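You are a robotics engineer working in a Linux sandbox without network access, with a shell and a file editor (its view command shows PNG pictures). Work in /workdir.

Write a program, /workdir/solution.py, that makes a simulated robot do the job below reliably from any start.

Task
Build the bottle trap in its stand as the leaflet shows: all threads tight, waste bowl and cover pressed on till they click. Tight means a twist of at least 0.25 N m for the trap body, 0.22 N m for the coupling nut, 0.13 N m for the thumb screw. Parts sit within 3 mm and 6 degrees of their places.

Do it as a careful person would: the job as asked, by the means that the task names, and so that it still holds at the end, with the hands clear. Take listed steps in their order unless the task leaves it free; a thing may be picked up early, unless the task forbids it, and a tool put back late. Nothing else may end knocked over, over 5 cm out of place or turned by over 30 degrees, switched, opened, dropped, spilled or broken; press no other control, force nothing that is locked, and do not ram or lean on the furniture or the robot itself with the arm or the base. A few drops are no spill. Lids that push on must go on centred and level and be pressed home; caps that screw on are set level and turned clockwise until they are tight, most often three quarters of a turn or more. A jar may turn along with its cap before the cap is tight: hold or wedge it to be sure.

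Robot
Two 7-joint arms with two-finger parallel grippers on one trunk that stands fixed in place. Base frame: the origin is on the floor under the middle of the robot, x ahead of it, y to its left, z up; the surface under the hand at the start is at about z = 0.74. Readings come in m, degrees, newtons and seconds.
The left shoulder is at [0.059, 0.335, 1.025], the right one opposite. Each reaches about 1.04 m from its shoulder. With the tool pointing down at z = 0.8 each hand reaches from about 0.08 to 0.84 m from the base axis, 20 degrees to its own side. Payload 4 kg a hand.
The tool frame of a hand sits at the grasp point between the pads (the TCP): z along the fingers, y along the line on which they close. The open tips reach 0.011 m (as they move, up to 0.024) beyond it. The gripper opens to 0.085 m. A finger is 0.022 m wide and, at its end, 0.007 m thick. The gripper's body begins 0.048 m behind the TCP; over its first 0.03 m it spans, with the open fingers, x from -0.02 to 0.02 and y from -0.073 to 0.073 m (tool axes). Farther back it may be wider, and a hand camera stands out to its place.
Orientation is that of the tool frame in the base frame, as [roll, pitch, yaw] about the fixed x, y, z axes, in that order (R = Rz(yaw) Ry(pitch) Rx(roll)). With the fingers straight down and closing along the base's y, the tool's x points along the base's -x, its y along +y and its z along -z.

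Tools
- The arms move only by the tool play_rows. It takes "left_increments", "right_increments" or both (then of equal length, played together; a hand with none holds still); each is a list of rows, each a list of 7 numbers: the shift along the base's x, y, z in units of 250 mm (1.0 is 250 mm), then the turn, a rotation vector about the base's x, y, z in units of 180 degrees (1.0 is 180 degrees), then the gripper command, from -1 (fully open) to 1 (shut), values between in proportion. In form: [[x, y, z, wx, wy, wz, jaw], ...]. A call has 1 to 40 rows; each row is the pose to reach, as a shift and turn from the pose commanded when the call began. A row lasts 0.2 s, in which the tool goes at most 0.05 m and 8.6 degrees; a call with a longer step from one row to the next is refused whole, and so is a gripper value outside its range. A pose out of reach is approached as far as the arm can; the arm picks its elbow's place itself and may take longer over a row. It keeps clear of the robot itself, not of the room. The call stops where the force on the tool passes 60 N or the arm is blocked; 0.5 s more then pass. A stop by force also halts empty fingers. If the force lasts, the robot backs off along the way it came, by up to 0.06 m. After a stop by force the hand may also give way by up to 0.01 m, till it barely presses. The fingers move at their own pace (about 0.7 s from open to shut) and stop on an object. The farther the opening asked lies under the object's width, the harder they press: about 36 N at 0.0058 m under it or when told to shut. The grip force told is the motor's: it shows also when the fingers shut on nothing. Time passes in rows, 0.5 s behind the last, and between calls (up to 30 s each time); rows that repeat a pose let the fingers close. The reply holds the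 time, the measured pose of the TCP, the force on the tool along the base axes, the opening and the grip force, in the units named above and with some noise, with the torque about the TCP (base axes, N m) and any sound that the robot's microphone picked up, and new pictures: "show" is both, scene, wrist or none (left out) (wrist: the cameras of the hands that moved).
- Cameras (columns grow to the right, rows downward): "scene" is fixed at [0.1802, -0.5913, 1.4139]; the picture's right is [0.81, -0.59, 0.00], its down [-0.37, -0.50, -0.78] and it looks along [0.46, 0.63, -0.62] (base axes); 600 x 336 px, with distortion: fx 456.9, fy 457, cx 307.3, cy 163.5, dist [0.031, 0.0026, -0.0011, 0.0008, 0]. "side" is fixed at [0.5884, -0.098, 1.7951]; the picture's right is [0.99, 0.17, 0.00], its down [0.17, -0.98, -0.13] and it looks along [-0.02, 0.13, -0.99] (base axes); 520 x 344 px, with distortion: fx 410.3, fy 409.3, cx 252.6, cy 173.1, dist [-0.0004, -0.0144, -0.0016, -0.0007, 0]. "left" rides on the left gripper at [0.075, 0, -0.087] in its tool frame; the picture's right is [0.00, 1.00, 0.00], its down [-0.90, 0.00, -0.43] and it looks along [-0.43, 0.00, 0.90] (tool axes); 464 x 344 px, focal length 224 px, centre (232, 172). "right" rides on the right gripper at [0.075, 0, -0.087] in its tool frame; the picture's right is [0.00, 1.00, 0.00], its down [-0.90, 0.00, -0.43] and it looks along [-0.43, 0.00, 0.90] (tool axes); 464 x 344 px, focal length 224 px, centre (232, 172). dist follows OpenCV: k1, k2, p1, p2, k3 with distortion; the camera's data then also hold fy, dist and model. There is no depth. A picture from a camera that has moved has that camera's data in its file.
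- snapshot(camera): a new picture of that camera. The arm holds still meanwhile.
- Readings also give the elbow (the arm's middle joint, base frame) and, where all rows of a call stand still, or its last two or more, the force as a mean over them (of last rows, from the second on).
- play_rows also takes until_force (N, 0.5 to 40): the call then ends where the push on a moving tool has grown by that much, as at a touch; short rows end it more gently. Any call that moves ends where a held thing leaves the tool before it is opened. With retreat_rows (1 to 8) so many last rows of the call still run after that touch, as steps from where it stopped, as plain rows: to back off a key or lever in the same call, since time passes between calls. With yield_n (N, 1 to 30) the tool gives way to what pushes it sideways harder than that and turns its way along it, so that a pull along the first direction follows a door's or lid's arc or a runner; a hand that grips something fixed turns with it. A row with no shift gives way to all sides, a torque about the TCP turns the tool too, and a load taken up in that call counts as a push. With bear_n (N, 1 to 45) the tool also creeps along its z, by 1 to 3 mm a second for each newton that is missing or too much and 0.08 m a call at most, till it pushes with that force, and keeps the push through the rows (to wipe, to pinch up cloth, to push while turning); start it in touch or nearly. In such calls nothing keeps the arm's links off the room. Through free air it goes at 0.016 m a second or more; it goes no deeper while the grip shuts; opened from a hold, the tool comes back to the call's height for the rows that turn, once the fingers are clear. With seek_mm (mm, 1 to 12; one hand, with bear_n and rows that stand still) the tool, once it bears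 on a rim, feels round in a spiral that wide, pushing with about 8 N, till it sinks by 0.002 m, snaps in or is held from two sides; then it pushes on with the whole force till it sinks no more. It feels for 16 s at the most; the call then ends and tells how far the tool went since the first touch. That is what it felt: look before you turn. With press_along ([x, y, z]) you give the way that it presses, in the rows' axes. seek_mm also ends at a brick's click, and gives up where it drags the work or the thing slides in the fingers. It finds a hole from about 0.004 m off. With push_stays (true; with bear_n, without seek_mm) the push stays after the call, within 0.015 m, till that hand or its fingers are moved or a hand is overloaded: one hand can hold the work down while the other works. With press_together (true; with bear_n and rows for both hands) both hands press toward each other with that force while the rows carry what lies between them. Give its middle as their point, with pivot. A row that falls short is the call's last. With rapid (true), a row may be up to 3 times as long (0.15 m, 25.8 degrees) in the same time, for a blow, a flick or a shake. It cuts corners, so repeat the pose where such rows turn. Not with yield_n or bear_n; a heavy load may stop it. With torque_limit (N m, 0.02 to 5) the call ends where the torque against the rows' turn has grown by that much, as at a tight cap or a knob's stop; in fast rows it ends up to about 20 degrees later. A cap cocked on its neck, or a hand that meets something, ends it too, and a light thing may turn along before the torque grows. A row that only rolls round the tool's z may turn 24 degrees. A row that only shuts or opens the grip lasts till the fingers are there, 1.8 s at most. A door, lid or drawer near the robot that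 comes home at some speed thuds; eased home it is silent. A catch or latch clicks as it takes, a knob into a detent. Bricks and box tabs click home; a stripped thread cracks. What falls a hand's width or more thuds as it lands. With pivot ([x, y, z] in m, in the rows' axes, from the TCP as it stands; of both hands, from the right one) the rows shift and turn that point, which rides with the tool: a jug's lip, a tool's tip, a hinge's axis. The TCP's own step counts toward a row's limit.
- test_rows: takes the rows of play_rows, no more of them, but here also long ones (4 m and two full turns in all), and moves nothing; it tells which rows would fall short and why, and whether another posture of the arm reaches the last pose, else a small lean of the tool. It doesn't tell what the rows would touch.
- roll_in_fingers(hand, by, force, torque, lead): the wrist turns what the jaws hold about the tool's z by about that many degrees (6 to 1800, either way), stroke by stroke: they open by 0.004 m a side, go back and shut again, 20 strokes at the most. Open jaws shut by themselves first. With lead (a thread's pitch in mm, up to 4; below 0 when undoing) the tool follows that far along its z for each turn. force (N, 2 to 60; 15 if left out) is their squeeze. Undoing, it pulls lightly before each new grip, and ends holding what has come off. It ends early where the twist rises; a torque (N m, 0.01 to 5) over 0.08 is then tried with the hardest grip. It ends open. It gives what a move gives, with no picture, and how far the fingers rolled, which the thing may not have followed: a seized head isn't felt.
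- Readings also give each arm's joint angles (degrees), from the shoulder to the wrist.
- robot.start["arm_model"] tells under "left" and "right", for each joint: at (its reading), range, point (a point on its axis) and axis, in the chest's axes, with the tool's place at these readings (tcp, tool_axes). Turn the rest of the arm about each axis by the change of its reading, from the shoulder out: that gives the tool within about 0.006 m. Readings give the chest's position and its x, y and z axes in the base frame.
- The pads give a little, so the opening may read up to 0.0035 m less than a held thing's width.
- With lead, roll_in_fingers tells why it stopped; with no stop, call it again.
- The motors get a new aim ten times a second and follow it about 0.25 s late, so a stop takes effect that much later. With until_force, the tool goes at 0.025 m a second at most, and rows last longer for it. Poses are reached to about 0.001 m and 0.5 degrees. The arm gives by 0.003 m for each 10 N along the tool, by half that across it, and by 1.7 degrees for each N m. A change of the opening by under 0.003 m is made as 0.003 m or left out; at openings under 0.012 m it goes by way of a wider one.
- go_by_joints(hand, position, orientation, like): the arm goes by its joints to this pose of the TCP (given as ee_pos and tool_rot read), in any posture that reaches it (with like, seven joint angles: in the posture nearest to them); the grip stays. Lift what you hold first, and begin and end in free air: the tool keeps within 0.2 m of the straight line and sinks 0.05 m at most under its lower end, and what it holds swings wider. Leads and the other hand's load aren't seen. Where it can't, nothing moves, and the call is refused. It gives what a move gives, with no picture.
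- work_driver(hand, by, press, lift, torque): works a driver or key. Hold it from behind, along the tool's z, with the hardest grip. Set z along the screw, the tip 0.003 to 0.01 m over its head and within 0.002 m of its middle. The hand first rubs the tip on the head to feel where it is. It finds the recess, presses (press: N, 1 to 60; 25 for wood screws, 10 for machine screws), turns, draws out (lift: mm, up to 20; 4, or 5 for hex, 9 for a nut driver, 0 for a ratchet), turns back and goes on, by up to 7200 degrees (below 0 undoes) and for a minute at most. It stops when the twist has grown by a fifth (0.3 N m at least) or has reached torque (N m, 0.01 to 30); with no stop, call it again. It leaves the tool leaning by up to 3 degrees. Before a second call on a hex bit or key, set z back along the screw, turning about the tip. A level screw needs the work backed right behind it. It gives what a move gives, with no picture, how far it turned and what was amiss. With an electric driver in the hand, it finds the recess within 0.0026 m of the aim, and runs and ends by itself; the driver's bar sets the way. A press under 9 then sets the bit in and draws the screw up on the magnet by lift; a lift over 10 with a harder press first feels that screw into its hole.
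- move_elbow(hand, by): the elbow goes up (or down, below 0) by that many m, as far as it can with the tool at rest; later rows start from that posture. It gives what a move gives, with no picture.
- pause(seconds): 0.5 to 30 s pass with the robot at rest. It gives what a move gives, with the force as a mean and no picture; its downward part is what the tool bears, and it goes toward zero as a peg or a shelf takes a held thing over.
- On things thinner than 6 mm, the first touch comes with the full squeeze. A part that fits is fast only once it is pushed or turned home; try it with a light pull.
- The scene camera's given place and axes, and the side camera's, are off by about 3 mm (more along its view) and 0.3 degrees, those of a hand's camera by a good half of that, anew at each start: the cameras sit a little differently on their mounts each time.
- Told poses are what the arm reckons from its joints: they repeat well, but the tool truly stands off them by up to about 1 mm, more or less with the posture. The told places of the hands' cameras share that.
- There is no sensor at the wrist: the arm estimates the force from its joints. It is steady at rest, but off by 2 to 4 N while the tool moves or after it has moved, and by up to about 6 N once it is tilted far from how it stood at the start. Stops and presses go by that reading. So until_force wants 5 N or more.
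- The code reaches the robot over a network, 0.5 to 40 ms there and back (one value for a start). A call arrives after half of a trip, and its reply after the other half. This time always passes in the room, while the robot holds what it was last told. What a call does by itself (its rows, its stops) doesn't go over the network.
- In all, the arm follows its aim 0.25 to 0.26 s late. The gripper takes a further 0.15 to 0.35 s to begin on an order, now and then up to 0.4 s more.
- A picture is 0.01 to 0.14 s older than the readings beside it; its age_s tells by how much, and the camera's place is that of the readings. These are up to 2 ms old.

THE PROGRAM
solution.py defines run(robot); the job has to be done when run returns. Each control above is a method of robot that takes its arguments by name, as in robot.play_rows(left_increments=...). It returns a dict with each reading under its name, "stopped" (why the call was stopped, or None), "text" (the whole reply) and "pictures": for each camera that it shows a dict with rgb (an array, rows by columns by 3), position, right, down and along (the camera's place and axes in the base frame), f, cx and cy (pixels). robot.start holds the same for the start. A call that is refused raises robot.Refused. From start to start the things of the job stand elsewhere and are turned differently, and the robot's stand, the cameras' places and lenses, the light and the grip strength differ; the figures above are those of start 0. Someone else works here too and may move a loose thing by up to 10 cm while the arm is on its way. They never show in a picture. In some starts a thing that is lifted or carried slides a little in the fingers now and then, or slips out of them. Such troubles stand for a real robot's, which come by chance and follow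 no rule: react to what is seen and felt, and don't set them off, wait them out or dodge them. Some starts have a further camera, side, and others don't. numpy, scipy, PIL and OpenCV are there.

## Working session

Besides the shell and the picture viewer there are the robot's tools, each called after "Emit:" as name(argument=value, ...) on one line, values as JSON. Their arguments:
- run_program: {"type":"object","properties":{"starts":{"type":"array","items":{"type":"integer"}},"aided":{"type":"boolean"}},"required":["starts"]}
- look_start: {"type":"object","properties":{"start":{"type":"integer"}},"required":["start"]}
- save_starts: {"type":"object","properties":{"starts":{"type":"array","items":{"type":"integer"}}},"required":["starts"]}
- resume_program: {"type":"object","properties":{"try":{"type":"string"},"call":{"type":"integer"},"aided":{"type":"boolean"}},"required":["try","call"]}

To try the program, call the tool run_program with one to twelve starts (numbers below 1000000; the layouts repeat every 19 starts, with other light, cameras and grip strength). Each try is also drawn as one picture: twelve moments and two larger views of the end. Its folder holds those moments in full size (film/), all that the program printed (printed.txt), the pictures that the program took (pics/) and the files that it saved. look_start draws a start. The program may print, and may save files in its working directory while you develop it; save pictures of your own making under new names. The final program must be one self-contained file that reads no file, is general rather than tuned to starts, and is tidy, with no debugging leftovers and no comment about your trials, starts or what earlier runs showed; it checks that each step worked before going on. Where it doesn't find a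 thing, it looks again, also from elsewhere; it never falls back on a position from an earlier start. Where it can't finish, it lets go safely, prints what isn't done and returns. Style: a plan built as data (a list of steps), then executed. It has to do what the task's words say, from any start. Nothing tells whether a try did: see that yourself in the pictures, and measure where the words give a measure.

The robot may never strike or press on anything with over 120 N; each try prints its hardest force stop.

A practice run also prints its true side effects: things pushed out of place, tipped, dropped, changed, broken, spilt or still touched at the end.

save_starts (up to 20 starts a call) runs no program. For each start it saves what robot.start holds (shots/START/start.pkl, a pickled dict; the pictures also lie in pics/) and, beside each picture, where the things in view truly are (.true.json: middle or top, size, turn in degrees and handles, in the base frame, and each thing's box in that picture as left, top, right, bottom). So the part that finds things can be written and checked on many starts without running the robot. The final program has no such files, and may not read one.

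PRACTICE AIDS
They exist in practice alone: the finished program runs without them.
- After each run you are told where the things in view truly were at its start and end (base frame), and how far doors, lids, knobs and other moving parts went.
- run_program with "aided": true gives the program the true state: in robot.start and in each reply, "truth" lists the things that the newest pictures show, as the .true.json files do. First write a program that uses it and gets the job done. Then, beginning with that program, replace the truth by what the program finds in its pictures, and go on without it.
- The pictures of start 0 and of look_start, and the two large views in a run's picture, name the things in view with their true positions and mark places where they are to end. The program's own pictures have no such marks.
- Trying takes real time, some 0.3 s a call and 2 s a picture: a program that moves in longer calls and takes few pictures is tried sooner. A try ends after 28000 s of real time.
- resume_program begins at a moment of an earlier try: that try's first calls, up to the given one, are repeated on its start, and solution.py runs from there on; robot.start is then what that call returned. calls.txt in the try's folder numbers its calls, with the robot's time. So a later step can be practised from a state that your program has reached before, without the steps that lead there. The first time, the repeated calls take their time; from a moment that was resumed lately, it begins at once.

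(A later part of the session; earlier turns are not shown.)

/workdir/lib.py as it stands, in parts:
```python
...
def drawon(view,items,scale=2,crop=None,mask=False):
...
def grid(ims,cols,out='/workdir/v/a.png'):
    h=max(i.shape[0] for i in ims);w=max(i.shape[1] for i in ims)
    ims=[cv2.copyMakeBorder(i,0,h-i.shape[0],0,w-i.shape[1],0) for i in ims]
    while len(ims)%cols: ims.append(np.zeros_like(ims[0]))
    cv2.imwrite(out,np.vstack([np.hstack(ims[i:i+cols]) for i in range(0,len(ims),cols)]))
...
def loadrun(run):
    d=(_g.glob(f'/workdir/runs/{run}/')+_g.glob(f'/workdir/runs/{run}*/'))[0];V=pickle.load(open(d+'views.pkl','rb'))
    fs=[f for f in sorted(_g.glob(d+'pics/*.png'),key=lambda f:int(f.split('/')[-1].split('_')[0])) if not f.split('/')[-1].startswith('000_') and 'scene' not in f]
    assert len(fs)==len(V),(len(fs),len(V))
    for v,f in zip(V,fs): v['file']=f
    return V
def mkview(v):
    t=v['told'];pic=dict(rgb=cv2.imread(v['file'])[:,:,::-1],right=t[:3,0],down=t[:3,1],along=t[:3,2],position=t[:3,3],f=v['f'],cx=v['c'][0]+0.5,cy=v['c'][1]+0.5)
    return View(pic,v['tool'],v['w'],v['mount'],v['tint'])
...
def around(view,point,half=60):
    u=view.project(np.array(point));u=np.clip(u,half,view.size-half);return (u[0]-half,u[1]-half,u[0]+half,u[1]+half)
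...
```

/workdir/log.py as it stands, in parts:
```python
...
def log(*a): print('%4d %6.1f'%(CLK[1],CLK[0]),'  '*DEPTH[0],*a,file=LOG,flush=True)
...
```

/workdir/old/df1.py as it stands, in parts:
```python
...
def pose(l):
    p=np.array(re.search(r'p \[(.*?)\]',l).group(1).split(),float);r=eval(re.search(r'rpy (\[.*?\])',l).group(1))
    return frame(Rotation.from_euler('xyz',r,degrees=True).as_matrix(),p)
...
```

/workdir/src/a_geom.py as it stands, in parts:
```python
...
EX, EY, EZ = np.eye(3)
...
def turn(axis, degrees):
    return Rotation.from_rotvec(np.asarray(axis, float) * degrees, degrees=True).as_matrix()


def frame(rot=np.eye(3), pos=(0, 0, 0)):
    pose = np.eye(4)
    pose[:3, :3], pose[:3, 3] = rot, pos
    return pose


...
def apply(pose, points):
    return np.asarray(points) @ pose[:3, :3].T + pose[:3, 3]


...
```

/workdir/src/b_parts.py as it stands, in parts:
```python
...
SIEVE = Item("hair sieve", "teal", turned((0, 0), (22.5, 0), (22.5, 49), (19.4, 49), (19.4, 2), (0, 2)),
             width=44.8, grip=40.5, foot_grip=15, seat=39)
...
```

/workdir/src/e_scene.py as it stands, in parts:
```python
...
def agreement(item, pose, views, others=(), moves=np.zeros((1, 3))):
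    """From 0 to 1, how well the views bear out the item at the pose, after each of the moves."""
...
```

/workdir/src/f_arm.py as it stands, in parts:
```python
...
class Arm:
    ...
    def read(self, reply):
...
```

Emit:
run_program(starts=[12,13,14,16,17,18], aided=true)

```text
start 12: the program ran to its end; ended at 2627 s after 1942 calls; force stops 0; side effects: none; picture: runs/060_start12/film.png
truly, at the start (base frame, m): trap cup middle [0.462, 0.019, 0.785], turned -7.0 degrees; hair sieve middle [0.544, 0.178, 0.78], turned 141.0 degrees; cup seal middle [0.641, 0.131, 0.765], turned -90.0 degrees; dip pipe middle [0.546, 0.275, 0.819], turned 95.0 degrees; pipe washer middle [0.461, 0.221, 0.766], turned -90.0 degrees; slip ring middle [0.461, 0.306, 0.765], turned -90.0 degrees; waste gasket middle [0.551, -0.129, 0.765], turned -90.0 degrees; fibre washer middle [0.641, -0.129, 0.765], turned -90.0 degrees; waste strainer middle [0.459, -0.14, 0.765], turned -69.0 degrees; trap body middle [0.641, 0.241, 0.794], turned 90.0 degrees; coupling nut middle [0.577, 0.351, 0.77], turned 151.0 degrees; waste bowl middle [0.555, -0.309, 0.78], turned -48.0 degrees; thumb screw middle [0.461, -0.277, 0.765], turned -174.0 degrees; waste cover middle [0.676, -0.279, 0.765], turned -78.0 degrees; trap stand middle [0.586, 0.001, 0.773], turned -90.0 degrees; trap parts board middle [0.546, 0.001, 0.759], turned -90.0 degrees
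truly, at the end (base frame, m): trap cup middle [0.587, 0.001, 0.805], turned -30.0 degrees; hair sieve middle [0.588, 0.001, 0.819], turned -8.0 degrees; cup seal middle [0.587, 0.001, 0.818], turned -90.0 degrees; dip pipe middle [0.491, 0.169, 0.819], turned -116.0 degrees; pipe washer middle [0.461, 0.221, 0.766], turned -90.0 degrees; slip ring middle [0.461, 0.306, 0.765], turned -90.0 degrees; waste gasket middle [0.464, 0.089, 0.758], turned -58.0 degrees; fibre washer middle [0.641, -0.129, 0.765], turned -90.0 degrees; waste strainer middle [0.437, -0.324, 0.765], turned -69.0 degrees; trap body middle [0.589, -0.019, 0.859], turned -83.0 degrees; coupling nut middle [0.577, 0.351, 0.77], turned 151.0 degrees; waste bowl middle [0.555, -0.309, 0.78], turned -48.0 degrees; thumb screw middle [0.46, -0.274, 0.765], turned 97.0 degrees; waste cover middle [0.676, -0.279, 0.765], turned -78.0 degrees; cup divider middle [0.593, 0.634, 0.806], turned -90.0 degrees; brown mailer left front ear middle [0.419, -0.561, 0.741], turned to -0.0 degrees (shut 90.0, open 0.0)
truly, parts that move: brown mailer left inner wall turns from 90 (shut) to 0 (open) degrees: 0 at the start, 0 to 0 on the way, 0 at the end; brown mailer left wall top turns from 90 (shut) to 0 (open) degrees: 0 at the start, 0 to 0 on the way, 0 at the end; brown mailer left front ear turns from 90 (shut) to 0 (open) degrees: -0 at the start, -0 to -0 on the way, -0 at the end; brown mailer left outer wall turns from 90 (shut) to 0 (open) degrees: -0 at the start, -0 to -0 on the way, -0 at the end; brown mailer front wall turns from 90 (shut) to 0 (open) degrees: 0 at the start, 0 to 0 on the way, 0 at the end
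Stopped: the dip pipe does not go in. Not done: place the dip pipe, place the pipe washer, place the slip ring, place the coupling nut, screw the coupling nut, place the waste bowl, press the waste bowl, place the waste gasket, place the fibre washer, place the waste strainer, place the thumb screw, wring the thumb screw, place the waste cover, press the waste cover

start 13: the program ran to its end; ended at 2036 s after 1471 calls; force stops 0; side effects: none; picture: runs/060_start13/film.png
truly, at the start (base frame, m): trap cup middle [0.535, 0.136, 0.785], turned -71.0 degrees; hair sieve middle [0.479, -0.103, 0.78], turned 95.0 degrees; cup seal middle [0.641, 0.131, 0.765], turned -90.0 degrees; dip pipe middle [0.539, 0.261, 0.819], turned -54.0 degrees; pipe washer middle [0.461, 0.221, 0.766], turned -90.0 degrees; slip ring middle [0.461, 0.306, 0.765], turned -90.0 degrees; waste gasket middle [0.551, -0.129, 0.765], turned -90.0 degrees; fibre washer middle [0.641, -0.129, 0.765], turned -90.0 degrees; waste strainer middle [0.461, -0.219, 0.765], turned -90.0 degrees; trap body middle [0.648, 0.245, 0.781], turned -43.0 degrees; coupling nut middle [0.459, 0.01, 0.77], turned -56.0 degrees; waste bowl middle [0.488, -0.313, 0.78], turned 171.0 degrees; thumb screw middle [0.632, -0.282, 0.765], turned -109.0 degrees; waste cover middle [0.641, -0.219, 0.765], turned -90.0 degrees; trap stand middle [0.586, 0.001, 0.773], turned -90.0 degrees; trap parts board middle [0.546, 0.001, 0.759], turned -90.0 degrees
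truly, at the end (base frame, m): trap cup middle [0.587, 0.002, 0.805], turned -152.0 degrees; hair sieve middle [0.586, 0.001, 0.819], turned 91.0 degrees; cup seal middle [0.586, 0.002, 0.818], turned -95.0 degrees; dip pipe middle [0.587, 0.002, 0.888], turned -68.0 degrees; pipe washer middle [0.587, 0.002, 0.903], turned -114.0 degrees; waste gasket middle [0.587, 0.001, 0.976], turned -111.0 degrees; fibre washer middle [0.587, 0.001, 0.981], turned 109.0 degrees; waste strainer middle [0.587, 0.003, 0.976], turned -74.0 degrees; trap body middle [0.587, -0.018, 0.859], turned -88.0 degrees; coupling nut middle [0.587, 0.002, 0.901], turned -98.0 degrees; waste bowl middle [0.587, 0.002, 0.958], turned -159.0 degrees; thumb screw middle [0.585, 0.004, 0.983], turned 176.0 degrees; waste cover middle [0.641, -0.219, 0.765], turned -90.0 degrees; cup divider middle [0.593, 0.634, 0.806], turned -90.0 degrees; brown mailer left front ear middle [0.419, -0.561, 0.741], turned to -0.0 degrees (shut 90.0, open 0.0); brown mailer left outer wall middle [0.508, -0.552, 0.741], turned to -0.0 degrees (shut 90.0, open 0.0)
truly, parts that move: brown mailer left inner wall turns from 90 (shut) to 0 (open) degrees: 0 at the start, 0 to 0 on the way, 0 at the end; brown mailer left wall top turns from 90 (shut) to 0 (open) degrees: 0 at the start, 0 to 0 on the way, 0 at the end; brown mailer left front ear turns from 90 (shut) to 0 (open) degrees: -0 at the start, -0 to -0 on the way, -0 at the end; brown mailer left outer wall turns from 90 (shut) to 0 (open) degrees: -0 at the start, -0 to -0 on the way, -0 at the end
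Stopped: the fingers met something beside the thumb screw. Not done: place the thumb screw, wring the thumb screw, place the waste cover, press the waste cover

start 14: the program ran to its end; ended at 1677 s after 1107 calls; force stops 0; side effects: none; picture: runs/060_start14/film.png
truly, at the start (base frame, m): trap cup middle [0.454, 0.097, 0.785], turned -19.0 degrees; hair sieve middle [0.551, 0.131, 0.78], turned -90.0 degrees; cup seal middle [0.641, 0.131, 0.765], turned -90.0 degrees; dip pipe middle [0.619, 0.227, 0.819], turned 167.0 degrees; pipe washer middle [0.461, 0.221, 0.766], turned -90.0 degrees; slip ring middle [0.461, 0.306, 0.765], turned -90.0 degrees; waste gasket middle [0.551, -0.129, 0.765], turned -90.0 degrees; fibre washer middle [0.641, -0.129, 0.765], turned -90.0 degrees; waste strainer middle [0.675, -0.225, 0.765], turned -99.0 degrees; trap body middle [0.682, 0.349, 0.777], turned 21.0 degrees; coupling nut middle [0.557, 0.347, 0.77], turned 91.0 degrees; waste bowl middle [0.461, -0.129, 0.78], turned -90.0 degrees; thumb screw middle [0.491, -0.285, 0.765], turned -33.0 degrees; waste cover middle [0.559, -0.315, 0.765], turned 27.0 degrees; trap stand middle [0.586, 0.001, 0.773], turned -90.0 degrees; trap parts board middle [0.546, 0.001, 0.759], turned -90.0 degrees
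truly, at the end (base frame, m): trap cup middle [0.586, 0.0, 0.805], turned -33.0 degrees; hair sieve middle [0.586, 0.0, 0.819], turned -94.0 degrees; cup seal middle [0.586, 0.0, 0.818], turned -106.0 degrees; dip pipe middle [0.586, 0.0, 0.888], turned 144.0 degrees; pipe washer middle [0.586, 0.0, 0.903], turned -59.0 degrees; slip ring middle [0.587, 0.0, 0.909], turned -65.0 degrees; waste gasket middle [0.551, -0.129, 0.765], turned -90.0 degrees; fibre washer middle [0.641, -0.129, 0.765], turned -90.0 degrees; waste strainer middle [0.675, -0.225, 0.765], turned -99.0 degrees; trap body middle [0.587, -0.02, 0.859], turned -89.0 degrees; coupling nut middle [0.586, 0.0, 0.901], turned 40.0 degrees; waste bowl middle [0.518, 0.143, 0.781], turned -69.0 degrees; thumb screw middle [0.494, -0.287, 0.765], turned -35.0 degrees; waste cover middle [0.559, -0.315, 0.765], turned 27.0 degrees; cup divider middle [0.593, 0.634, 0.806], turned -90.0 degrees; brown mailer left front ear middle [0.419, -0.561, 0.741], turned to -0.0 degrees (shut 90.0, open 0.0)
truly, parts that move: brown mailer left inner wall turns from 90 (shut) to 0 (open) degrees: 0 at the start, 0 to 0 on the way, 0 at the end; brown mailer left wall top turns from 90 (shut) to 0 (open) degrees: 0 at the start, 0 to 0 on the way, 0 at the end; brown mailer left front ear turns from 90 (shut) to 0 (open) degrees: -0 at the start, -0 to -0 on the way, -0 at the end; brown mailer left outer wall turns from 90 (shut) to 0 (open) degrees: -0 at the start, -0 to -0 on the way, -0 at the end
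Stopped: the dip pipe is not where it was. Not done: place the waste bowl, press the waste bowl, place the waste gasket, place the fibre washer, place the waste strainer, place the thumb screw, wring the thumb screw, place the waste cover, press the waste cover

start 16: the program ran to its end; ended at 1925 s after 1379 calls; force stops 0; side effects: none; picture: runs/060_start16/film.png
truly, at the start (base frame, m): trap cup middle [0.461, 0.181, 0.785], turned -90.0 degrees; hair sieve middle [0.551, 0.181, 0.78], turned -90.0 degrees; cup seal middle [0.641, 0.181, 0.765], turned -90.0 degrees; dip pipe middle [0.632, 0.396, 0.819], turned 87.0 degrees; pipe washer middle [0.461, 0.271, 0.766], turned -90.0 degrees; slip ring middle [0.461, 0.356, 0.765], turned -90.0 degrees; waste gasket middle [0.551, -0.079, 0.765], turned -90.0 degrees; fibre washer middle [0.641, -0.079, 0.765], turned -90.0 degrees; waste strainer middle [0.458, 0.028, 0.765], turned -60.0 degrees; trap body middle [0.667, 0.309, 0.779], turned 4.0 degrees; coupling nut middle [0.571, 0.4, 0.77], turned -3.0 degrees; waste bowl middle [0.482, -0.252, 0.78], turned 30.0 degrees; thumb screw middle [0.458, -0.182, 0.765], turned 78.0 degrees; waste cover middle [0.678, -0.196, 0.765], turned 42.0 degrees; trap stand middle [0.586, 0.051, 0.773], turned -90.0 degrees; trap parts board middle [0.546, 0.051, 0.759], turned -90.0 degrees
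truly, at the end (base frame, m): trap cup middle [0.587, 0.051, 0.805], turned -92.0 degrees; hair sieve middle [0.587, 0.05, 0.819], turned 66.0 degrees; cup seal middle [0.587, 0.05, 0.818], turned -113.0 degrees; dip pipe middle [0.587, 0.051, 0.888], turned 45.0 degrees; pipe washer middle [0.587, 0.051, 0.903], turned -117.0 degrees; slip ring middle [0.587, 0.05, 0.909], turned -112.0 degrees; waste gasket middle [0.587, 0.051, 0.976], turned -69.0 degrees; fibre washer middle [0.588, 0.051, 0.981], turned -135.0 degrees; waste strainer middle [0.588, 0.051, 0.976], turned -43.0 degrees; trap body middle [0.588, 0.031, 0.859], turned -89.0 degrees; coupling nut middle [0.587, 0.051, 0.901], turned -24.0 degrees; waste bowl middle [0.587, 0.051, 0.958], turned 43.0 degrees; thumb screw middle [0.615, -0.053, 0.765], turned 87.0 degrees; waste cover middle [0.63, -0.258, 0.765], turned 45.0 degrees; brown mailer left front ear middle [0.419, -0.511, 0.741], turned to -0.0 degrees (shut 90.0, open 0.0); cup divider middle [0.593, 0.684, 0.806], turned -90.0 degrees
truly, parts that move: brown mailer left front ear turns from 90 (shut) to 0 (open) degrees: -0 at the start, -0 to -0 on the way, -0 at the end; brown mailer left wall top turns from 90 (shut) to 0 (open) degrees: 0 at the start, 0 to 0 on the way, 0 at the end; brown mailer front wall turns from 90 (shut) to 0 (open) degrees: 0 at the start, 0 to 0 on the way, 0 at the end; brown mailer left inner wall turns from 90 (shut) to 0 (open) degrees: 0 at the start, 0 to 0 on the way, 0 at the end; brown mailer left outer wall turns from 90 (shut) to 0 (open) degrees: -0 at the start, -0 to -0 on the way, -0 at the end
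Stopped: the fingers missed the thumb screw. Not done: place the thumb screw, wring the thumb screw, place the waste cover, press the waste cover

start 17: the program ran to its end; ended at 1616 s after 862 calls; force stops 0; side effects: none; picture: runs/060_start17/film.png
truly, at the start (base frame, m): trap cup middle [0.461, 0.081, 0.785], turned -90.0 degrees; hair sieve middle [0.454, -0.027, 0.78], turned -120.0 degrees; cup seal middle [0.641, 0.081, 0.765], turned -90.0 degrees; dip pipe middle [0.551, 0.171, 0.819], turned -90.0 degrees; pipe washer middle [0.461, 0.171, 0.766], turned -90.0 degrees; slip ring middle [0.461, 0.256, 0.765], turned -90.0 degrees; waste gasket middle [0.551, -0.179, 0.765], turned -90.0 degrees; fibre washer middle [0.641, -0.179, 0.765], turned -90.0 degrees; waste strainer middle [0.461, -0.269, 0.765], turned -90.0 degrees; trap body middle [0.693, 0.248, 0.776], turned -43.0 degrees; coupling nut middle [0.563, 0.089, 0.77], turned -140.0 degrees; waste bowl middle [0.548, -0.264, 0.78], turned -31.0 degrees; thumb screw middle [0.6, -0.353, 0.765], turned -27.0 degrees; waste cover middle [0.67, -0.287, 0.765], turned 8.0 degrees; trap stand middle [0.586, -0.049, 0.773], turned -90.0 degrees; trap parts board middle [0.546, -0.049, 0.759], turned -90.0 degrees
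truly, at the end (base frame, m): trap cup middle [0.587, -0.049, 0.805], turned -90.0 degrees; hair sieve middle [0.588, -0.048, 0.819], turned 88.0 degrees; cup seal middle [0.587, -0.048, 0.818], turned 134.0 degrees; dip pipe middle [0.551, 0.171, 0.819], turned -90.0 degrees; pipe washer middle [0.461, 0.171, 0.766], turned -90.0 degrees; slip ring middle [0.461, 0.256, 0.765], turned -90.0 degrees; waste gasket middle [0.551, -0.179, 0.765], turned -90.0 degrees; fibre washer middle [0.641, -0.179, 0.765], turned -90.0 degrees; waste strainer middle [0.461, -0.269, 0.765], turned -90.0 degrees; trap body middle [0.709, 0.428, 0.765], turned -29.0 degrees; coupling nut middle [0.557, 0.092, 0.77], turned -145.0 degrees; waste bowl middle [0.548, -0.264, 0.78], turned -31.0 degrees; thumb screw middle [0.602, -0.354, 0.765], turned -25.0 degrees; waste cover middle [0.67, -0.287, 0.765], turned 8.0 degrees; cup divider middle [0.593, 0.584, 0.806], turned -90.0 degrees; brown mailer left front ear middle [0.419, -0.611, 0.741], turned to -0.0 degrees (shut 90.0, open 0.0)
truly, parts that move: brown mailer left inner wall turns from 90 (shut) to 0 (open) degrees: 0 at the start, 0 to 0 on the way, 0 at the end; brown mailer left wall top turns from 90 (shut) to 0 (open) degrees: 0 at the start, 0 to 0 on the way, 0 at the end; brown mailer left front ear turns from 90 (shut) to 0 (open) degrees: -0 at the start, -0 to -0 on the way, -0 at the end
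Stopped: not to be seen: trap body. Not done: place the trap body, screw the trap body, place the dip pipe, place the pipe washer, place the slip ring, place the coupling nut, screw the coupling nut, place the waste bowl, press the waste bowl, place the waste gasket, place the fibre washer, place the waste strainer, place the thumb screw, wring the thumb screw, place the waste cover, press the waste cover

start 18: the program ran to its end; ended at 1011 s after 598 calls; force stops 0; side effects: st sieve on the floor; picture: runs/060_start18/film.png
truly, at the start (base frame, m): trap cup middle [0.455, 0.065, 0.785], turned 151.0 degrees; hair sieve middle [0.537, 0.108, 0.78], turned 76.0 degrees; cup seal middle [0.641, 0.081, 0.765], turned -90.0 degrees; dip pipe middle [0.528, 0.193, 0.819], turned -95.0 degrees; pipe washer middle [0.461, 0.171, 0.766], turned -90.0 degrees; slip ring middle [0.461, 0.256, 0.765], turned -90.0 degrees; waste gasket middle [0.551, -0.179, 0.765], turned -90.0 degrees; fibre washer middle [0.641, -0.179, 0.765], turned -90.0 degrees; waste strainer middle [0.461, -0.269, 0.765], turned -90.0 degrees; trap body middle [0.64, 0.192, 0.781], turned -126.0 degrees; coupling nut middle [0.611, 0.299, 0.77], turned -55.0 degrees; waste bowl middle [0.452, -0.057, 0.78], turned 79.0 degrees; thumb screw middle [0.456, -0.2, 0.765], turned 23.0 degrees; waste cover middle [0.55, -0.327, 0.765], turned 69.0 degrees; trap stand middle [0.586, -0.049, 0.773], turned -90.0 degrees; trap parts board middle [0.546, -0.049, 0.759], turned -90.0 degrees
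truly, at the end (base frame, m): trap cup middle [0.586, -0.049, 0.805], turned 90.0 degrees; hair sieve middle [0.596, -0.013, 0.022], turned 168.0 degrees; cup seal middle [0.641, 0.081, 0.765], turned -90.0 degrees; dip pipe middle [0.528, 0.193, 0.819], turned -95.0 degrees; pipe washer middle [0.461, 0.171, 0.766], turned -90.0 degrees; slip ring middle [0.461, 0.256, 0.765], turned -90.0 degrees; waste gasket middle [0.551, -0.18, 0.765], turned -87.0 degrees; fibre washer middle [0.641, -0.179, 0.765], turned -90.0 degrees; waste strainer middle [0.461, -0.269, 0.765], turned -90.0 degrees; trap body middle [0.64, 0.192, 0.781], turned -126.0 degrees; coupling nut middle [0.611, 0.299, 0.77], turned -55.0 degrees; waste bowl middle [0.452, -0.057, 0.78], turned 79.0 degrees; thumb screw middle [0.456, -0.197, 0.765], turned 93.0 degrees; waste cover middle [0.55, -0.327, 0.765], turned 69.0 degrees; cup divider middle [0.593, 0.584, 0.806], turned -90.0 degrees; brown mailer left front ear middle [0.419, -0.611, 0.741], turned to -0.0 degrees (shut 90.0, open 0.0)
truly, parts that move: brown mailer left inner wall turns from 90 (shut) to 0 (open) degrees: 0 at the start, 0 to 0 on the way, 0 at the end; brown mailer left wall top turns from 90 (shut) to 0 (open) degrees: 0 at the start, 0 to 0 on the way, 0 at the end; brown mailer left front ear turns from 90 (shut) to 0 (open) degrees: -0 at the start, -0 to -0 on the way, -0 at the end
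Stopped: not to be seen: hair sieve. Not done: place the hair sieve, place the cup seal, place the trap body, screw the trap body, place the dip pipe, place the pipe washer, place the slip ring, place the coupling nut, screw the coupling nut, place the waste bowl, press the waste bowl, place the waste gasket, place the fibre washer, place the waste strainer, place the thumb screw, wring the thumb screw, place the waste cover, press the waste cover
```

```bash
cd /workdir; cat mc1.txt | cut -c1-150; grep -a FLIP runs/060_start12/log.txt | cut -c1-120; cat > sm.sh <<'EOF'
#!/bin/bash
# usage: sm.sh RUN[_startS] : troubles of each start
for d in runs/$1*; do echo "== $d: $(tail -1 $d/calls.txt | cut -d' ' -f1,2) | $(tail -1 $d/printed.txt | cut -c1-60)"; grep -a '####\|relocate\|Traceback\|search:\|examine:' $d/log.txt | grep -av 'recover.*(the held thing left the tool)' | sed -E 's/^ *([0-9]+) +[0-9.]+ +/\1 /; s/recover #### //; s/Trouble|the (left|right) hand did not arrive|stopped in row [0-9]+|; the commanded pose.*|[()]|'"'"'//g; s/ +/ /g' | cut -c1-${W:-135} | head -${N:-40}; done
EOF
./sm.sh 060_start12; ./sm.sh 060_start13
```

```text
trap cup ok 14/14 picks [ 0 11  1  2] 99s
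trap body ok 14/14 picks [0 4 9 1] 247s
dip pipe ok 14/14 picks [0 8 5 1] 304s
   coupling nut 7 False lean 7 axis 90 [606.  61. 783.] tower 113 0s []
coupling nut ok 13/14 picks [ 0 10  2  1] 92s
   waste bowl 1 False lean 2 axis 78 [491. -21. 778.] tower 118 4s ['waste gasket', 'fibre washer']
waste bowl ok 13/14 picks [ 0 11  2] 148s
   waste strainer 5 False lean 26 axis 154 [ 544. -104.  786.] tower 107 1s ['thumb screw']
waste strainer ok 13/14 picks [ 0 10  0  3] 8s
   thumb screw 1 False lean 27 axis 91 [512.  51. 776.] tower 74 0s []
   thumb screw 2 False lean 13 axis 90 [ 648. -262.  764.] tower 168 1s ['waste cover']
   thumb screw 9 False lean 39 axis 91 [ 575. -119.  766.] tower 121 0s []
   thumb screw 10 False lean 13 axis 90 [673. -38. 784.] tower 93 0s []
   thumb screw 13 False lean 0 axis 90 [657. -97. 765.] tower 151 1s ['waste cover']
thumb screw ok 9/14 picks [0 5 3 1] 9s
   waste cover 10 False lean 0 axis 180 [681.  -8. 795.] tower 74 0s []
   waste cover 12 False lean 22 axis 158 [ 815. -268.  767.] tower 208 0s []
waste cover ok 10/12 picks [0 8 0 2] 5s
  53  145.9  FLIP [134.2 -15.5 162.3  81.    4.5  84.1  64. ] l [ 429.8  539.8 1089.8] F[-0.5 -1.  -0.3] T[ 0.02 -0.28 -
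  54  153.3  FLIP back [-16.3  15.3  18.   81.   -4.5  84.3  69.9] l [ 429.9  539.5 1089.6] F[ 0.8 -0.8 -0.1] T[-0.12 -0
== runs/060_start12: 1942 2626.8 | Stopped: the dip pipe does not go in. Not done: place the di
82 #### DROP trap cup foot [585.2 0.7 798.1] from tower 0
101 examine: True 0.59/0.74 [585.1 0.5 775.7] yaw 0.1 tilt 0.0 TRUE [586. 1.] yaw -29.0 tilt 0 z [0.776, 0.834]
122 #### DROP hair sieve foot [585.4 0.6 836.2] from tower 0
143 examine: False 0.02/0.77 ABSENT TRUE [494. -93.] yaw 64.0 tilt 90 z [0.747, 0.81]
143 Misplacedthe hair sieve does not sit right
159 search: [hair sieve, [ 515.6 -104.8 778.7] yaw 64.4 tilt 89.9, TRUE [494. -93.] yaw 64.0 tilt 90 z [0.747, 0.81]]
159 relocate hair sieve, {upright: True}
159 relocate hair sieve, {}
173 search: [hair sieve, [472.1 -84.8 778.7] yaw -114.9 tilt 90.0, TRUE [494. -93.] yaw 64.0 tilt 90 z [0.747, 0.81]]
173 relocate hair sieve, {upright: True}
173 relocate hair sieve, {}
186 search: [hair sieve, [ 516.8 -105.3 778.7] yaw 64.9 tilt 90.1, TRUE [494. -93.] yaw 64.0 tilt 90 z [0.747, 0.81]]
186 relocate hair sieve, {upright: True}
186 relocate hair sieve, {}
199 search: [hair sieve, [472. -84.9 778.7] yaw -115.0 tilt 90.1, TRUE [494. -93.] yaw 64.0 tilt 90 z [0.747, 0.81]]
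199 relocate hair sieve, {upright: True}
199 relocate hair sieve, {}
212 search: [hair sieve, [ 516.8 -105.4 778.7] yaw 64.9 tilt 90.0, TRUE [494. -93.] yaw 64.0 tilt 90 z [0.747, 0.81]]
212 relocate hair sieve, {upright: True}
212 relocate hair sieve, {}
225 search: [hair sieve, [ 516.5 -105.6 778.7] yaw 64.9 tilt 89.9, TRUE [494. -93.] yaw 64.0 tilt 90 z [0.747, 0.81]]
225 relocate waste gasket, {}
263 search: [waste gasket, [462.6 88.4 756.3] yaw -0.0 tilt 0.0, TRUE [464. 89.] yaw -58.0 tilt 0 z [0.756, 0.761]]
263 relocate hair sieve, {upright: True}
263 relocate hair sieve, {}
279 search: [hair sieve, [472.1 -84.8 778.7] yaw -115.1 tilt 90.1, TRUE [494. -93.] yaw 64.0 tilt 90 z [0.747, 0.81]]
279 no hand can get at the hair sieve
283 relocate hair sieve, {upright: True}
283 relocate hair sieve, {}
298 search: [hair sieve, [ 516.6 -105.5 778.7] yaw 64.9 tilt 90.0, TRUE [494. -93.] yaw 64.0 tilt 90 z [0.747, 0.81]]
298 relocate hair sieve, {upright: True}
298 relocate hair sieve, {}
311 search: [hair sieve, [ 516.6 -105.5 778.7] yaw 65.0 tilt 89.9, TRUE [494. -93.] yaw 64.0 tilt 90 z [0.747, 0.81]]
311 relocate waste strainer, {}
352 search: [waste strainer, [ 436.1 -325.5 756.3] yaw -0.0 tilt 0.0, TRUE [ 436. -324.] yaw -69.0 tilt 0 z [0.756, 0.775]]
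508 the hair sieve does not go in
683 the hair sieve does not go in
788 examine: False 0.63/0.56 [585.1 -0.1 828.6] yaw -0.5 tilt 14.6 TRUE [585. 0.] yaw -89.0 tilt 15 z [0.817, 0.843]
788 Misplacedthe cup seal does not sit right
819 examine: True 0.72/0.56 [585.3 -0.3 816.1] yaw -0.1 tilt 0.0 TRUE [585. 1.] yaw -90.0 tilt 0 z [0.816, 0.821]
== runs/060_start13: 1471 2036.3 | Stopped: the fingers met something beside the thumb screw. N
174 examine: False 0.52/0.48 [586.8 0.8 829. ] yaw -0.9 tilt 16.1 TRUE [586. 0.] yaw -92.0 tilt 16 z [0.816, 0.844]
174 Misplacedthe cup seal does not sit right
200 examine: True 0.70/0.48 [585.4 0.6 816.2] yaw 0.0 tilt 0.0 TRUE [586. 1.] yaw -93.0 tilt 0 z [0.816, 0.821]
200 relocate trap body, {upright: True}
200 relocate trap body, {}
231 #### DROP trap body foot [493.4 146. 794.1] from tower 172
232 the trap body has left the fingers
235 left hand: the held thing left the tool
252 search: [trap body, [473.4 142.5 832.2] yaw -48.8 tilt 180.0, TRUE [486. 128.] yaw -49.0 tilt 180 z [0.756, 0.832]]
252 turn_over #### trap body
313 search: [trap body, [ 436.6 -151.6 756.2] yaw 93.1 tilt 0.0, TRUE [ 437. -151.] yaw 90.0 tilt 0 z [0.756, 0.832]]
481 #### DROP dip pipe foot [586.8 0.2 904.7] from tower 1
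500 examine: True 0.32/0.66 [586.8 1.7 825.2] yaw -14.8 tilt 0.0 TRUE [587. 2.] yaw -62.0 tilt 0 z [0.825, 0.952]
555 examine: True 0.78/0.60 [587.3 0.8 899.8] yaw -15.1 tilt 0.0 TRUE [587. 1.] yaw -107.0 tilt 0 z [0.9, 0.907]
583 #### DROP slip ring foot [587.5 0.4 969.7] from tower 0
602 examine: False 0.09/0.63 ABSENT TRUE [466. 57.] yaw -43.0 tilt 0 z [0.756, 0.761]
615 search: [slip ring, [464.9 56.6 756.2] yaw 0.0 tilt 0.0, TRUE [466. 57.] yaw -43.0 tilt 0 z [0.756, 0.761]]
615 relocate slip ring, {}
630 search: [slip ring, [466. 56.9 756.2] yaw -0.0 tilt 0.0, TRUE [466. 57.] yaw -43.0 tilt 0 z [0.756, 0.761]]
630 relocate coupling nut, {}
675 search: [coupling nut, [ 435.1 -131.8 756.2] yaw -6.6 tilt 0.0, TRUE [ 436. -131.] yaw -56.0 tilt 0 z [0.756, 0.785]]
722 examine: True 0.77/0.63 [586.8 0.5 906.8] yaw -30.3 tilt 0.0 TRUE [587. 1.] yaw -73.0 tilt 0 z [0.907, 0.912]
773 examine: True 0.51/0.83 [586.1 0.9 892.8] yaw -30.5 tilt 0.0 TRUE [587. 1.] yaw -80.0 tilt 0 z [0.893, 0.922]
995 the fingers missed the waste gasket
1014 search: [waste gasket, [ 545.7 -128.1 763.2] yaw 0.0 tilt 0.0, TRUE [ 547. -128.] yaw -83.0 tilt 0 z [0.763, 0.768]]
1048 #### DROP waste gasket foot [586.5 1.3 984.8] from tower 0
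1070 examine: True 0.72/0.81 [586.8 0.8 974.2] yaw -30.5 tilt 0.0 TRUE [587. 1.] yaw -111.0 tilt 0 z [0.974, 0.979]
1095 #### DROP fibre washer foot [538.5 -25.9 999.9] from tower 55
1114 search: [fibre washer, [450.3 23.1 756.2] yaw 0.0 tilt 0.0, TRUE [451. 23.] yaw 78.0 tilt 0 z [0.756, 0.76]]
1167 examine: True 0.74/0.80 [587.7 1.4 979. ] yaw 29.5 tilt 0.0 TRUE [588. 1.] yaw 109.0 tilt 0 z [0.979, 0.983]
1230 #### DROP thumb screw foot [591.9 -0.8 984.4] from tower 6
1235 the thumb screw does not reach down as far as it should
1253 examine: False 0.41/0.65 [578.4 -0.3 966.4] yaw -17.4 tilt 20.6 TRUE [585. 4.] yaw 176.0 tilt 57 z [0.961, 1.006]
1335 search: [thumb screw, [ 626.3 -436.7 748.8] yaw -1.6 tilt 90.0, TRUE [585. 4.] yaw 176.0 tilt 57 z [0.961, 1.006]]
1335 moved: thumb screw
1415 search: [thumb screw, [ 627.9 -436.5 748.8] yaw -2.4 tilt 90.0, TRUE [585. 4.] yaw 176.0 tilt 57 z [0.961, 1.006]]
1415 moved: thumb screw
1434 the fingers met something beside the thumb screw
1455 search: [thumb screw, [ 562.4 -389. 748.8] yaw 179.0 tilt 90.0, TRUE [585. 4.] yaw 176.0 tilt 57 z [0.961, 1.006]]
1455 moved: thumb screw
```

```bash
cd /workdir; cat > q5.py <<'EOF'
import re,glob,collections
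picks=collections.Counter();ev=[]
for d in sorted(glob.glob('runs/0[56]*_start*')+glob.glob('runs/04[7-9]_start*')):
    try: L=open(d+'/log.txt',errors='ignore').read().split('\n')
    except: continue
    cur=None;tg=None;n=0;drop=False
    for i,l in enumerate(L):
        m=re.match(r'\s*(\d+)\s+([\d.]+)\s+(.*)',l)
        if not m: continue
        t=float(m.group(2));s=m.group(3)
        if s.startswith('pick '): cur=re.match(r'pick (.*?) (left|right)',s).group(1);tg=None;drop=False
        if s.startswith('grip:') and cur and tg is None: tg=t;picks[cur]+=1;n+=1
        if s.startswith('let_go'): tg=None;cur=None
        if 'DROP' in s: drop=True
        if tg and ('left the tool' in s and s.startswith('!') or 'has left the fingers' in s):
            if not drop and not any('DROP' in x for x in L[i:i+3]): ev.append('%s #%d %s %.1fs'%(d[5:].replace('start',''),n,cur,t-tg))
            tg=None
print(dict(picks));print('; '.join(ev))
EOF
python q5.py
```

```text
{'trap cup': 37, 'hair sieve': 45, 'cup seal': 35, 'trap body': 69, 'dip pipe': 107, 'pipe washer': 34, 'slip ring': 34, 'coupling nut': 40, 'waste bowl': 35, 'waste gasket': 29, 'fibre washer': 25, 'waste strainer': 26, 'thumb screw': 44, 'waste cover': 34}
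047_3 #12 waste gasket 10.2s; 047_5 #12 waste gasket 14.7s; 048_1 #10 waste gasket 16.1s; 055_1 #15 dip pipe 5.4s; 056_1 #4 trap body 1.6s; 056_1 #5 trap body 3.3s; 056_1 #16 waste cover 3.9s; 058_0 #1 trap cup 1.3s; 058_11 #12 waste bowl 7.6s; 058_7 #11 fibre washer 5.1s; 058_8 #12 waste gasket 8.2s; 059_1 #8 coupling nut 3.9s; 059_1 #11 waste gasket 1.0s; 059_13 #9 slip ring 3.4s; 059_13 #10 slip ring 3.4s; 059_13 #14 waste gasket 1.0s; 059_14 #8 slip ring 3.8s; 059_14 #12 waste gasket 0.9s; 059_15 #11 waste gasket 16.7s; 059_7 #7 pipe washer 3.5s; 059_7 #8 pipe washer 0.7s; 059_7 #9 pipe washer 0.9s; 059_7 #10 pipe washer 14.2s
```

```bash
cd /workdir; ./sm.sh 060_start14 | tail -n +2; ./sm.sh 060_start16 | tail -n +2; ./sm.sh 060_start17 | tail -n +2 ; ./sm.sh 060_start18 | tail -n +2
```

```text
252 examine: False 0.49/0.58 [584.4 0.7 828.8] yaw -1.6 tilt 19.5 TRUE [584. 0.] yaw -102.0 tilt 20 z [0.814, 0.847]
252 Misplacedthe cup seal does not sit right
284 examine: True 0.67/0.58 [584.6 0.6 816.2] yaw -0.0 tilt 0.0 TRUE [585. 1.] yaw -104.0 tilt 0 z [0.816, 0.821]
284 relocate trap body, {upright: True}
284 relocate trap body, {}
329 search: [trap body, [476.7 182.7 788.6] yaw -8.9 tilt 91.1, TRUE [491. 141.] yaw -10.0 tilt 90 z [0.741, 0.821]]
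329 relocate trap body, {upright: True}
377 search: [trap body, [442.3 123.7 756.3] yaw -28.1 tilt 0.1, TRUE [443. 123.] yaw -28.0 tilt 0 z [0.756, 0.832]]
560 #### DROP pipe washer foot [585.5 -0.3 969.6] from tower 1
579 examine: False 0.03/0.62 ABSENT TRUE [526. 27.] yaw -131.0 tilt 0 z [0.776, 0.783]
593 search: [pipe washer, [524. 26. 775.8] yaw -0.0 tilt 0.0, TRUE [526. 27.] yaw -131.0 tilt 0 z [0.776, 0.783]]
655 examine: True 0.82/0.62 [585.5 1. 899.8] yaw 74.9 tilt 0.0 TRUE [586. 0.] yaw -55.0 tilt 0 z [0.9, 0.907]
706 examine: True 0.77/0.69 [585.5 0.8 906.8] yaw 29.6 tilt 0.0 TRUE [586. 0.] yaw -61.0 tilt 0 z [0.907, 0.912]
866 #### DROP waste bowl foot [498.6 -77.8 972.8] from tower 118
886 search: [waste bowl, [ 467.9 -118.3 776.5] yaw 129.9 tilt 76.0, TRUE [ 452. -132.] yaw -68.0 tilt 74 z [0.735, 0.829]]
914 TowerMovedthe dip pipe is not where it was
961 search: [waste bowl, [576.1 269.6 776.5] yaw 17.9 tilt 76.1, TRUE [569. 292.] yaw -156.0 tilt 74 z [0.74, 0.824]]
961 moved: waste bowl
991 TowerMovedthe dip pipe is not where it was
1049 TowerMovedthe dip pipe is not where it was
78 #### DROP trap cup foot [585.5 53. 797.9] from tower 1
98 examine: True 0.59/0.74 [585.6 52.3 775.7] yaw 60.2 tilt 0.0 TRUE [586. 51.] yaw -90.0 tilt 0 z [0.776, 0.834]
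119 #### DROP hair sieve foot [545.6 148.4 902.8] from tower 104
138 search: [hair sieve, [551.2 183.8 805.2] yaw 2.3 tilt 179.9, TRUE [552. 182.] yaw -93.0 tilt 0 z [0.756, 0.805]]
138 turn_over #### hair sieve
201 search: [hair sieve, [ 462.6 -135.2 805.2] yaw -0.9 tilt 180.0, TRUE [ 463. -135.] yaw -145.0 tilt 180 z [0.756, 0.805]]
201 turn_over #### hair sieve
264 search: [hair sieve, [462.9 194.6 756.2] yaw 0.3 tilt 0.0, TRUE [463. 193.] yaw 53.0 tilt 0 z [0.756, 0.805]]
321 #### DROP cup seal foot [532.4 38.4 904. ] from tower 54
340 search: [cup seal, [539.8 138.9 771.1] yaw -2.9 tilt 30.7, TRUE [540. 139.] yaw 129.0 tilt 149 z [0.75, 0.796]]
404 examine: False 0.44/0.54 [584.9 51.8 827.6] yaw 136.4 tilt 21.1 TRUE [585. 50.] yaw -109.0 tilt 159 z [0.814, 0.845]
404 Misplacedthe cup seal does not sit right
435 examine: True 0.72/0.54 [585. 51.4 816.1] yaw 135.0 tilt 0.0 TRUE [585. 51.] yaw -111.0 tilt 180 z [0.816, 0.821]
435 relocate trap body, {upright: True}
484 search: [trap body, [523.1 333.3 756.3] yaw 0.6 tilt 0.1, TRUE [524. 332.] yaw 1.0 tilt 0 z [0.756, 0.832]]
644 #### DROP dip pipe foot [585.7 52.4 899. ] from tower 0
663 examine: True 0.29/0.51 [586. 52.8 825.1] yaw -30.0 tilt 0.0 TRUE [586. 51.] yaw 48.0 tilt 0 z [0.825, 0.952]
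713 examine: True 0.78/0.60 [585.9 52.5 899.7] yaw -15.1 tilt 0.0 TRUE [586. 51.] yaw -113.0 tilt 0 z [0.9, 0.907]
729 #### DROP slip ring foot [514. 165.4 972.2] from tower 134
748 search: [slip ring, [506.4 189.5 756.2] yaw 0.0 tilt 0.0, TRUE [507. 188.] yaw -138.0 tilt 0 z [0.756, 0.761]]
795 examine: True 0.75/0.67 [586.4 52.6 906.7] yaw 30.1 tilt 0.0 TRUE [587. 51.] yaw -108.0 tilt 0 z [0.907, 0.912]
819 #### DROP coupling nut foot [571.2 401.5 926.2] from tower 349
838 search: [coupling nut, [571.9 402.5 756.2] yaw -6.3 tilt 0.1, TRUE [572. 402.] yaw 1.0 tilt 0 z [0.756, 0.785]]
1011 #### DROP waste bowl foot [586.5 52.2 955.6] from tower 0
1034 examine: True 0.44/0.71 [586.4 51.4 934.9] yaw 14.8 tilt 0.0 TRUE [587. 50.] yaw 43.0 tilt 0 z [0.935, 0.983]
1081 #### DROP waste gasket foot [587. 51.9 989.9] from tower 0
1100 examine: True 0.59/0.79 [586.9 51.9 974.1] yaw 14.9 tilt 0.0 TRUE [587. 51.] yaw -70.0 tilt 0 z [0.974, 0.979]
1152 examine: True 0.75/0.80 [586.2 50.7 978.9] yaw -45.0 tilt 0.0 TRUE [587. 51.] yaw -135.0 tilt 0 z [0.979, 0.983]
1193 it fell short
1197 it fell short
1218 #### DROP thumb screw foot [ 572.1 -34. 1005.2] from tower 87
1239 search: [thumb screw, [636.7 -55.4 764.8] yaw 84.6 tilt 90.0, TRUE [615. -53.] yaw 87.0 tilt 90 z [0.753, 0.777]]
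1239 relocate thumb screw, {}
1251 search: [thumb screw, [636.5 -54.7 764.8] yaw 85.7 tilt 90.0, TRUE [615. -53.] yaw 87.0 tilt 90 z [0.753, 0.777]]
1251 relocate waste cover, {}
1280 #### DROP waste cover foot [ 627.3 -245.9 886.9] from tower 301
1285 relocate thumb screw, {}
1299 search: [thumb screw, [589. -50.3 758.1] yaw 3.0 tilt 44.9, TRUE [615. -53.] yaw 87.0 tilt 90 z [0.753, 0.777]]
1321 the fingers missed the thumb screw
1340 search: [thumb screw, [636.7 -54.7 764.8] yaw 85.9 tilt 90.0, TRUE [615. -53.] yaw 87.0 tilt 90 z [0.753, 0.777]]
120 #### DROP hair sieve foot [585.3 -49.3 835.7] from tower 0
140 examine: False 0.09/0.82 ABSENT TRUE [564. 17.] yaw -153.0 tilt 91 z [0.767, 0.83]
140 Misplacedthe hair sieve does not sit right
157 search: [hair sieve, [574.6 -4.7 798.1] yaw 27.2 tilt 90.1, TRUE [564. 17.] yaw -153.0 tilt 91 z [0.767, 0.83]]
185 TowerMovedthe trap cup is not where it was
277 #### DROP cup seal foot [575. 4.8 904.1] from tower 54
296 search: [cup seal, [601.8 52.5 769.1] yaw 1.3 tilt 24.2, TRUE [601. 52.] yaw -93.0 tilt 24 z [0.755, 0.79]]
351 examine: False 0.74/0.58 [587.4 -47.2 825. ] yaw -133.6 tilt 13.9 TRUE [586. -49.] yaw 134.0 tilt 14 z [0.814, 0.84]
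351 Misplacedthe cup seal does not sit right
382 examine: True 0.75/0.58 [586.1 -48.4 816. ] yaw -135.0 tilt 0.0 TRUE [587. -48.] yaw 134.0 tilt 0 z [0.816, 0.821]
382 relocate trap body, {upright: True}
408 #### DROP trap body foot [671.4 302. 939.6] from tower 361
427 search: [trap body, [658.3 263.7 787.5] yaw -10.8 tilt 90.9, TRUE [670. 221.] yaw -12.0 tilt 90 z [0.736, 0.823]]
427 relocate trap body, {upright: True}
475 search: [trap body, [840.1 97.4 785.5] yaw -17.2 tilt 88.0, TRUE [709. 428.] yaw -29.0 tilt 90 z [0.725, 0.805]]
475 relocate trap body, {upright: True}
475 relocate trap body, {}
550 not to be seen: trap body
626 not to be seen: trap body
703 not to be seen: trap body
782 not to be seen: trap body
70 search: [trap cup, [460.4 18.4 756.3] yaw 37.0 tilt 0.2, TRUE [459. 19.] yaw 151.0 tilt 0 z [0.756, 0.814]]
70 moved: trap cup
98 #### DROP trap cup foot [587.6 -50. 792.8] from tower 1
116 examine: True 0.63/0.75 [586.6 -49.9 775.8] yaw 0.1 tilt 0.0 TRUE [586. -50.] yaw 90.0 tilt 0 z [0.776, 0.834]
144 #### DROP hair sieve foot [587. -49.7 836.6] from tower 0
164 examine: False 0.03/0.73 ABSENT TRUE [596. -13.] yaw 168.0 tilt 90 z [-0.003, 0.048]
164 Misplacedthe hair sieve does not sit right
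241 not to be seen: hair sieve
257 examine: False 0.04/0.73 ABSENT TRUE [596. -13.] yaw 168.0 tilt 90 z [-0.003, 0.048]
328 not to be seen: hair sieve
343 examine: False 0.04/0.73 ABSENT TRUE [596. -13.] yaw 168.0 tilt 90 z [-0.003, 0.048]
416 not to be seen: hair sieve
432 examine: False 0.03/0.73 ABSENT TRUE [596. -13.] yaw 168.0 tilt 90 z [-0.003, 0.048]
506 not to be seen: hair sieve
521 examine: False 0.03/0.73 ABSENT TRUE [596. -13.] yaw 168.0 tilt 90 z [-0.003, 0.048]
```

```bash
cd /workdir; cat > q4.py <<'EOF'
from lib import *
V=loadrun('060_start12');ims=[]
vs=[v for v in V if 144<=v['call']<=173]
P=[v for v in V if v['call']>160][0]['poses']['hair sieve'];c=apply(P,SIEVE.shape.middle)
for v in vs:
    view=mkview(v);ims.append(drawon(view,[],2,around(view,c,55)))
views=[mkview(v) for v in vs]
Q=P@frame(turn(EX,180),EZ*SIEVE.height)
for p in (P,Q): print([ '%.2f'%agreement(SIEVE,p,[w])[0] for w in views])
grid(ims,4)
EOF
python q4.py
```

```text
['0.79', '0.78', '0.72', '0.73', '0.78', '0.77', '0.76', '0.77']
['0.78', '0.77', '0.73', '0.74', '0.78', '0.77', '0.79', '0.78']
```

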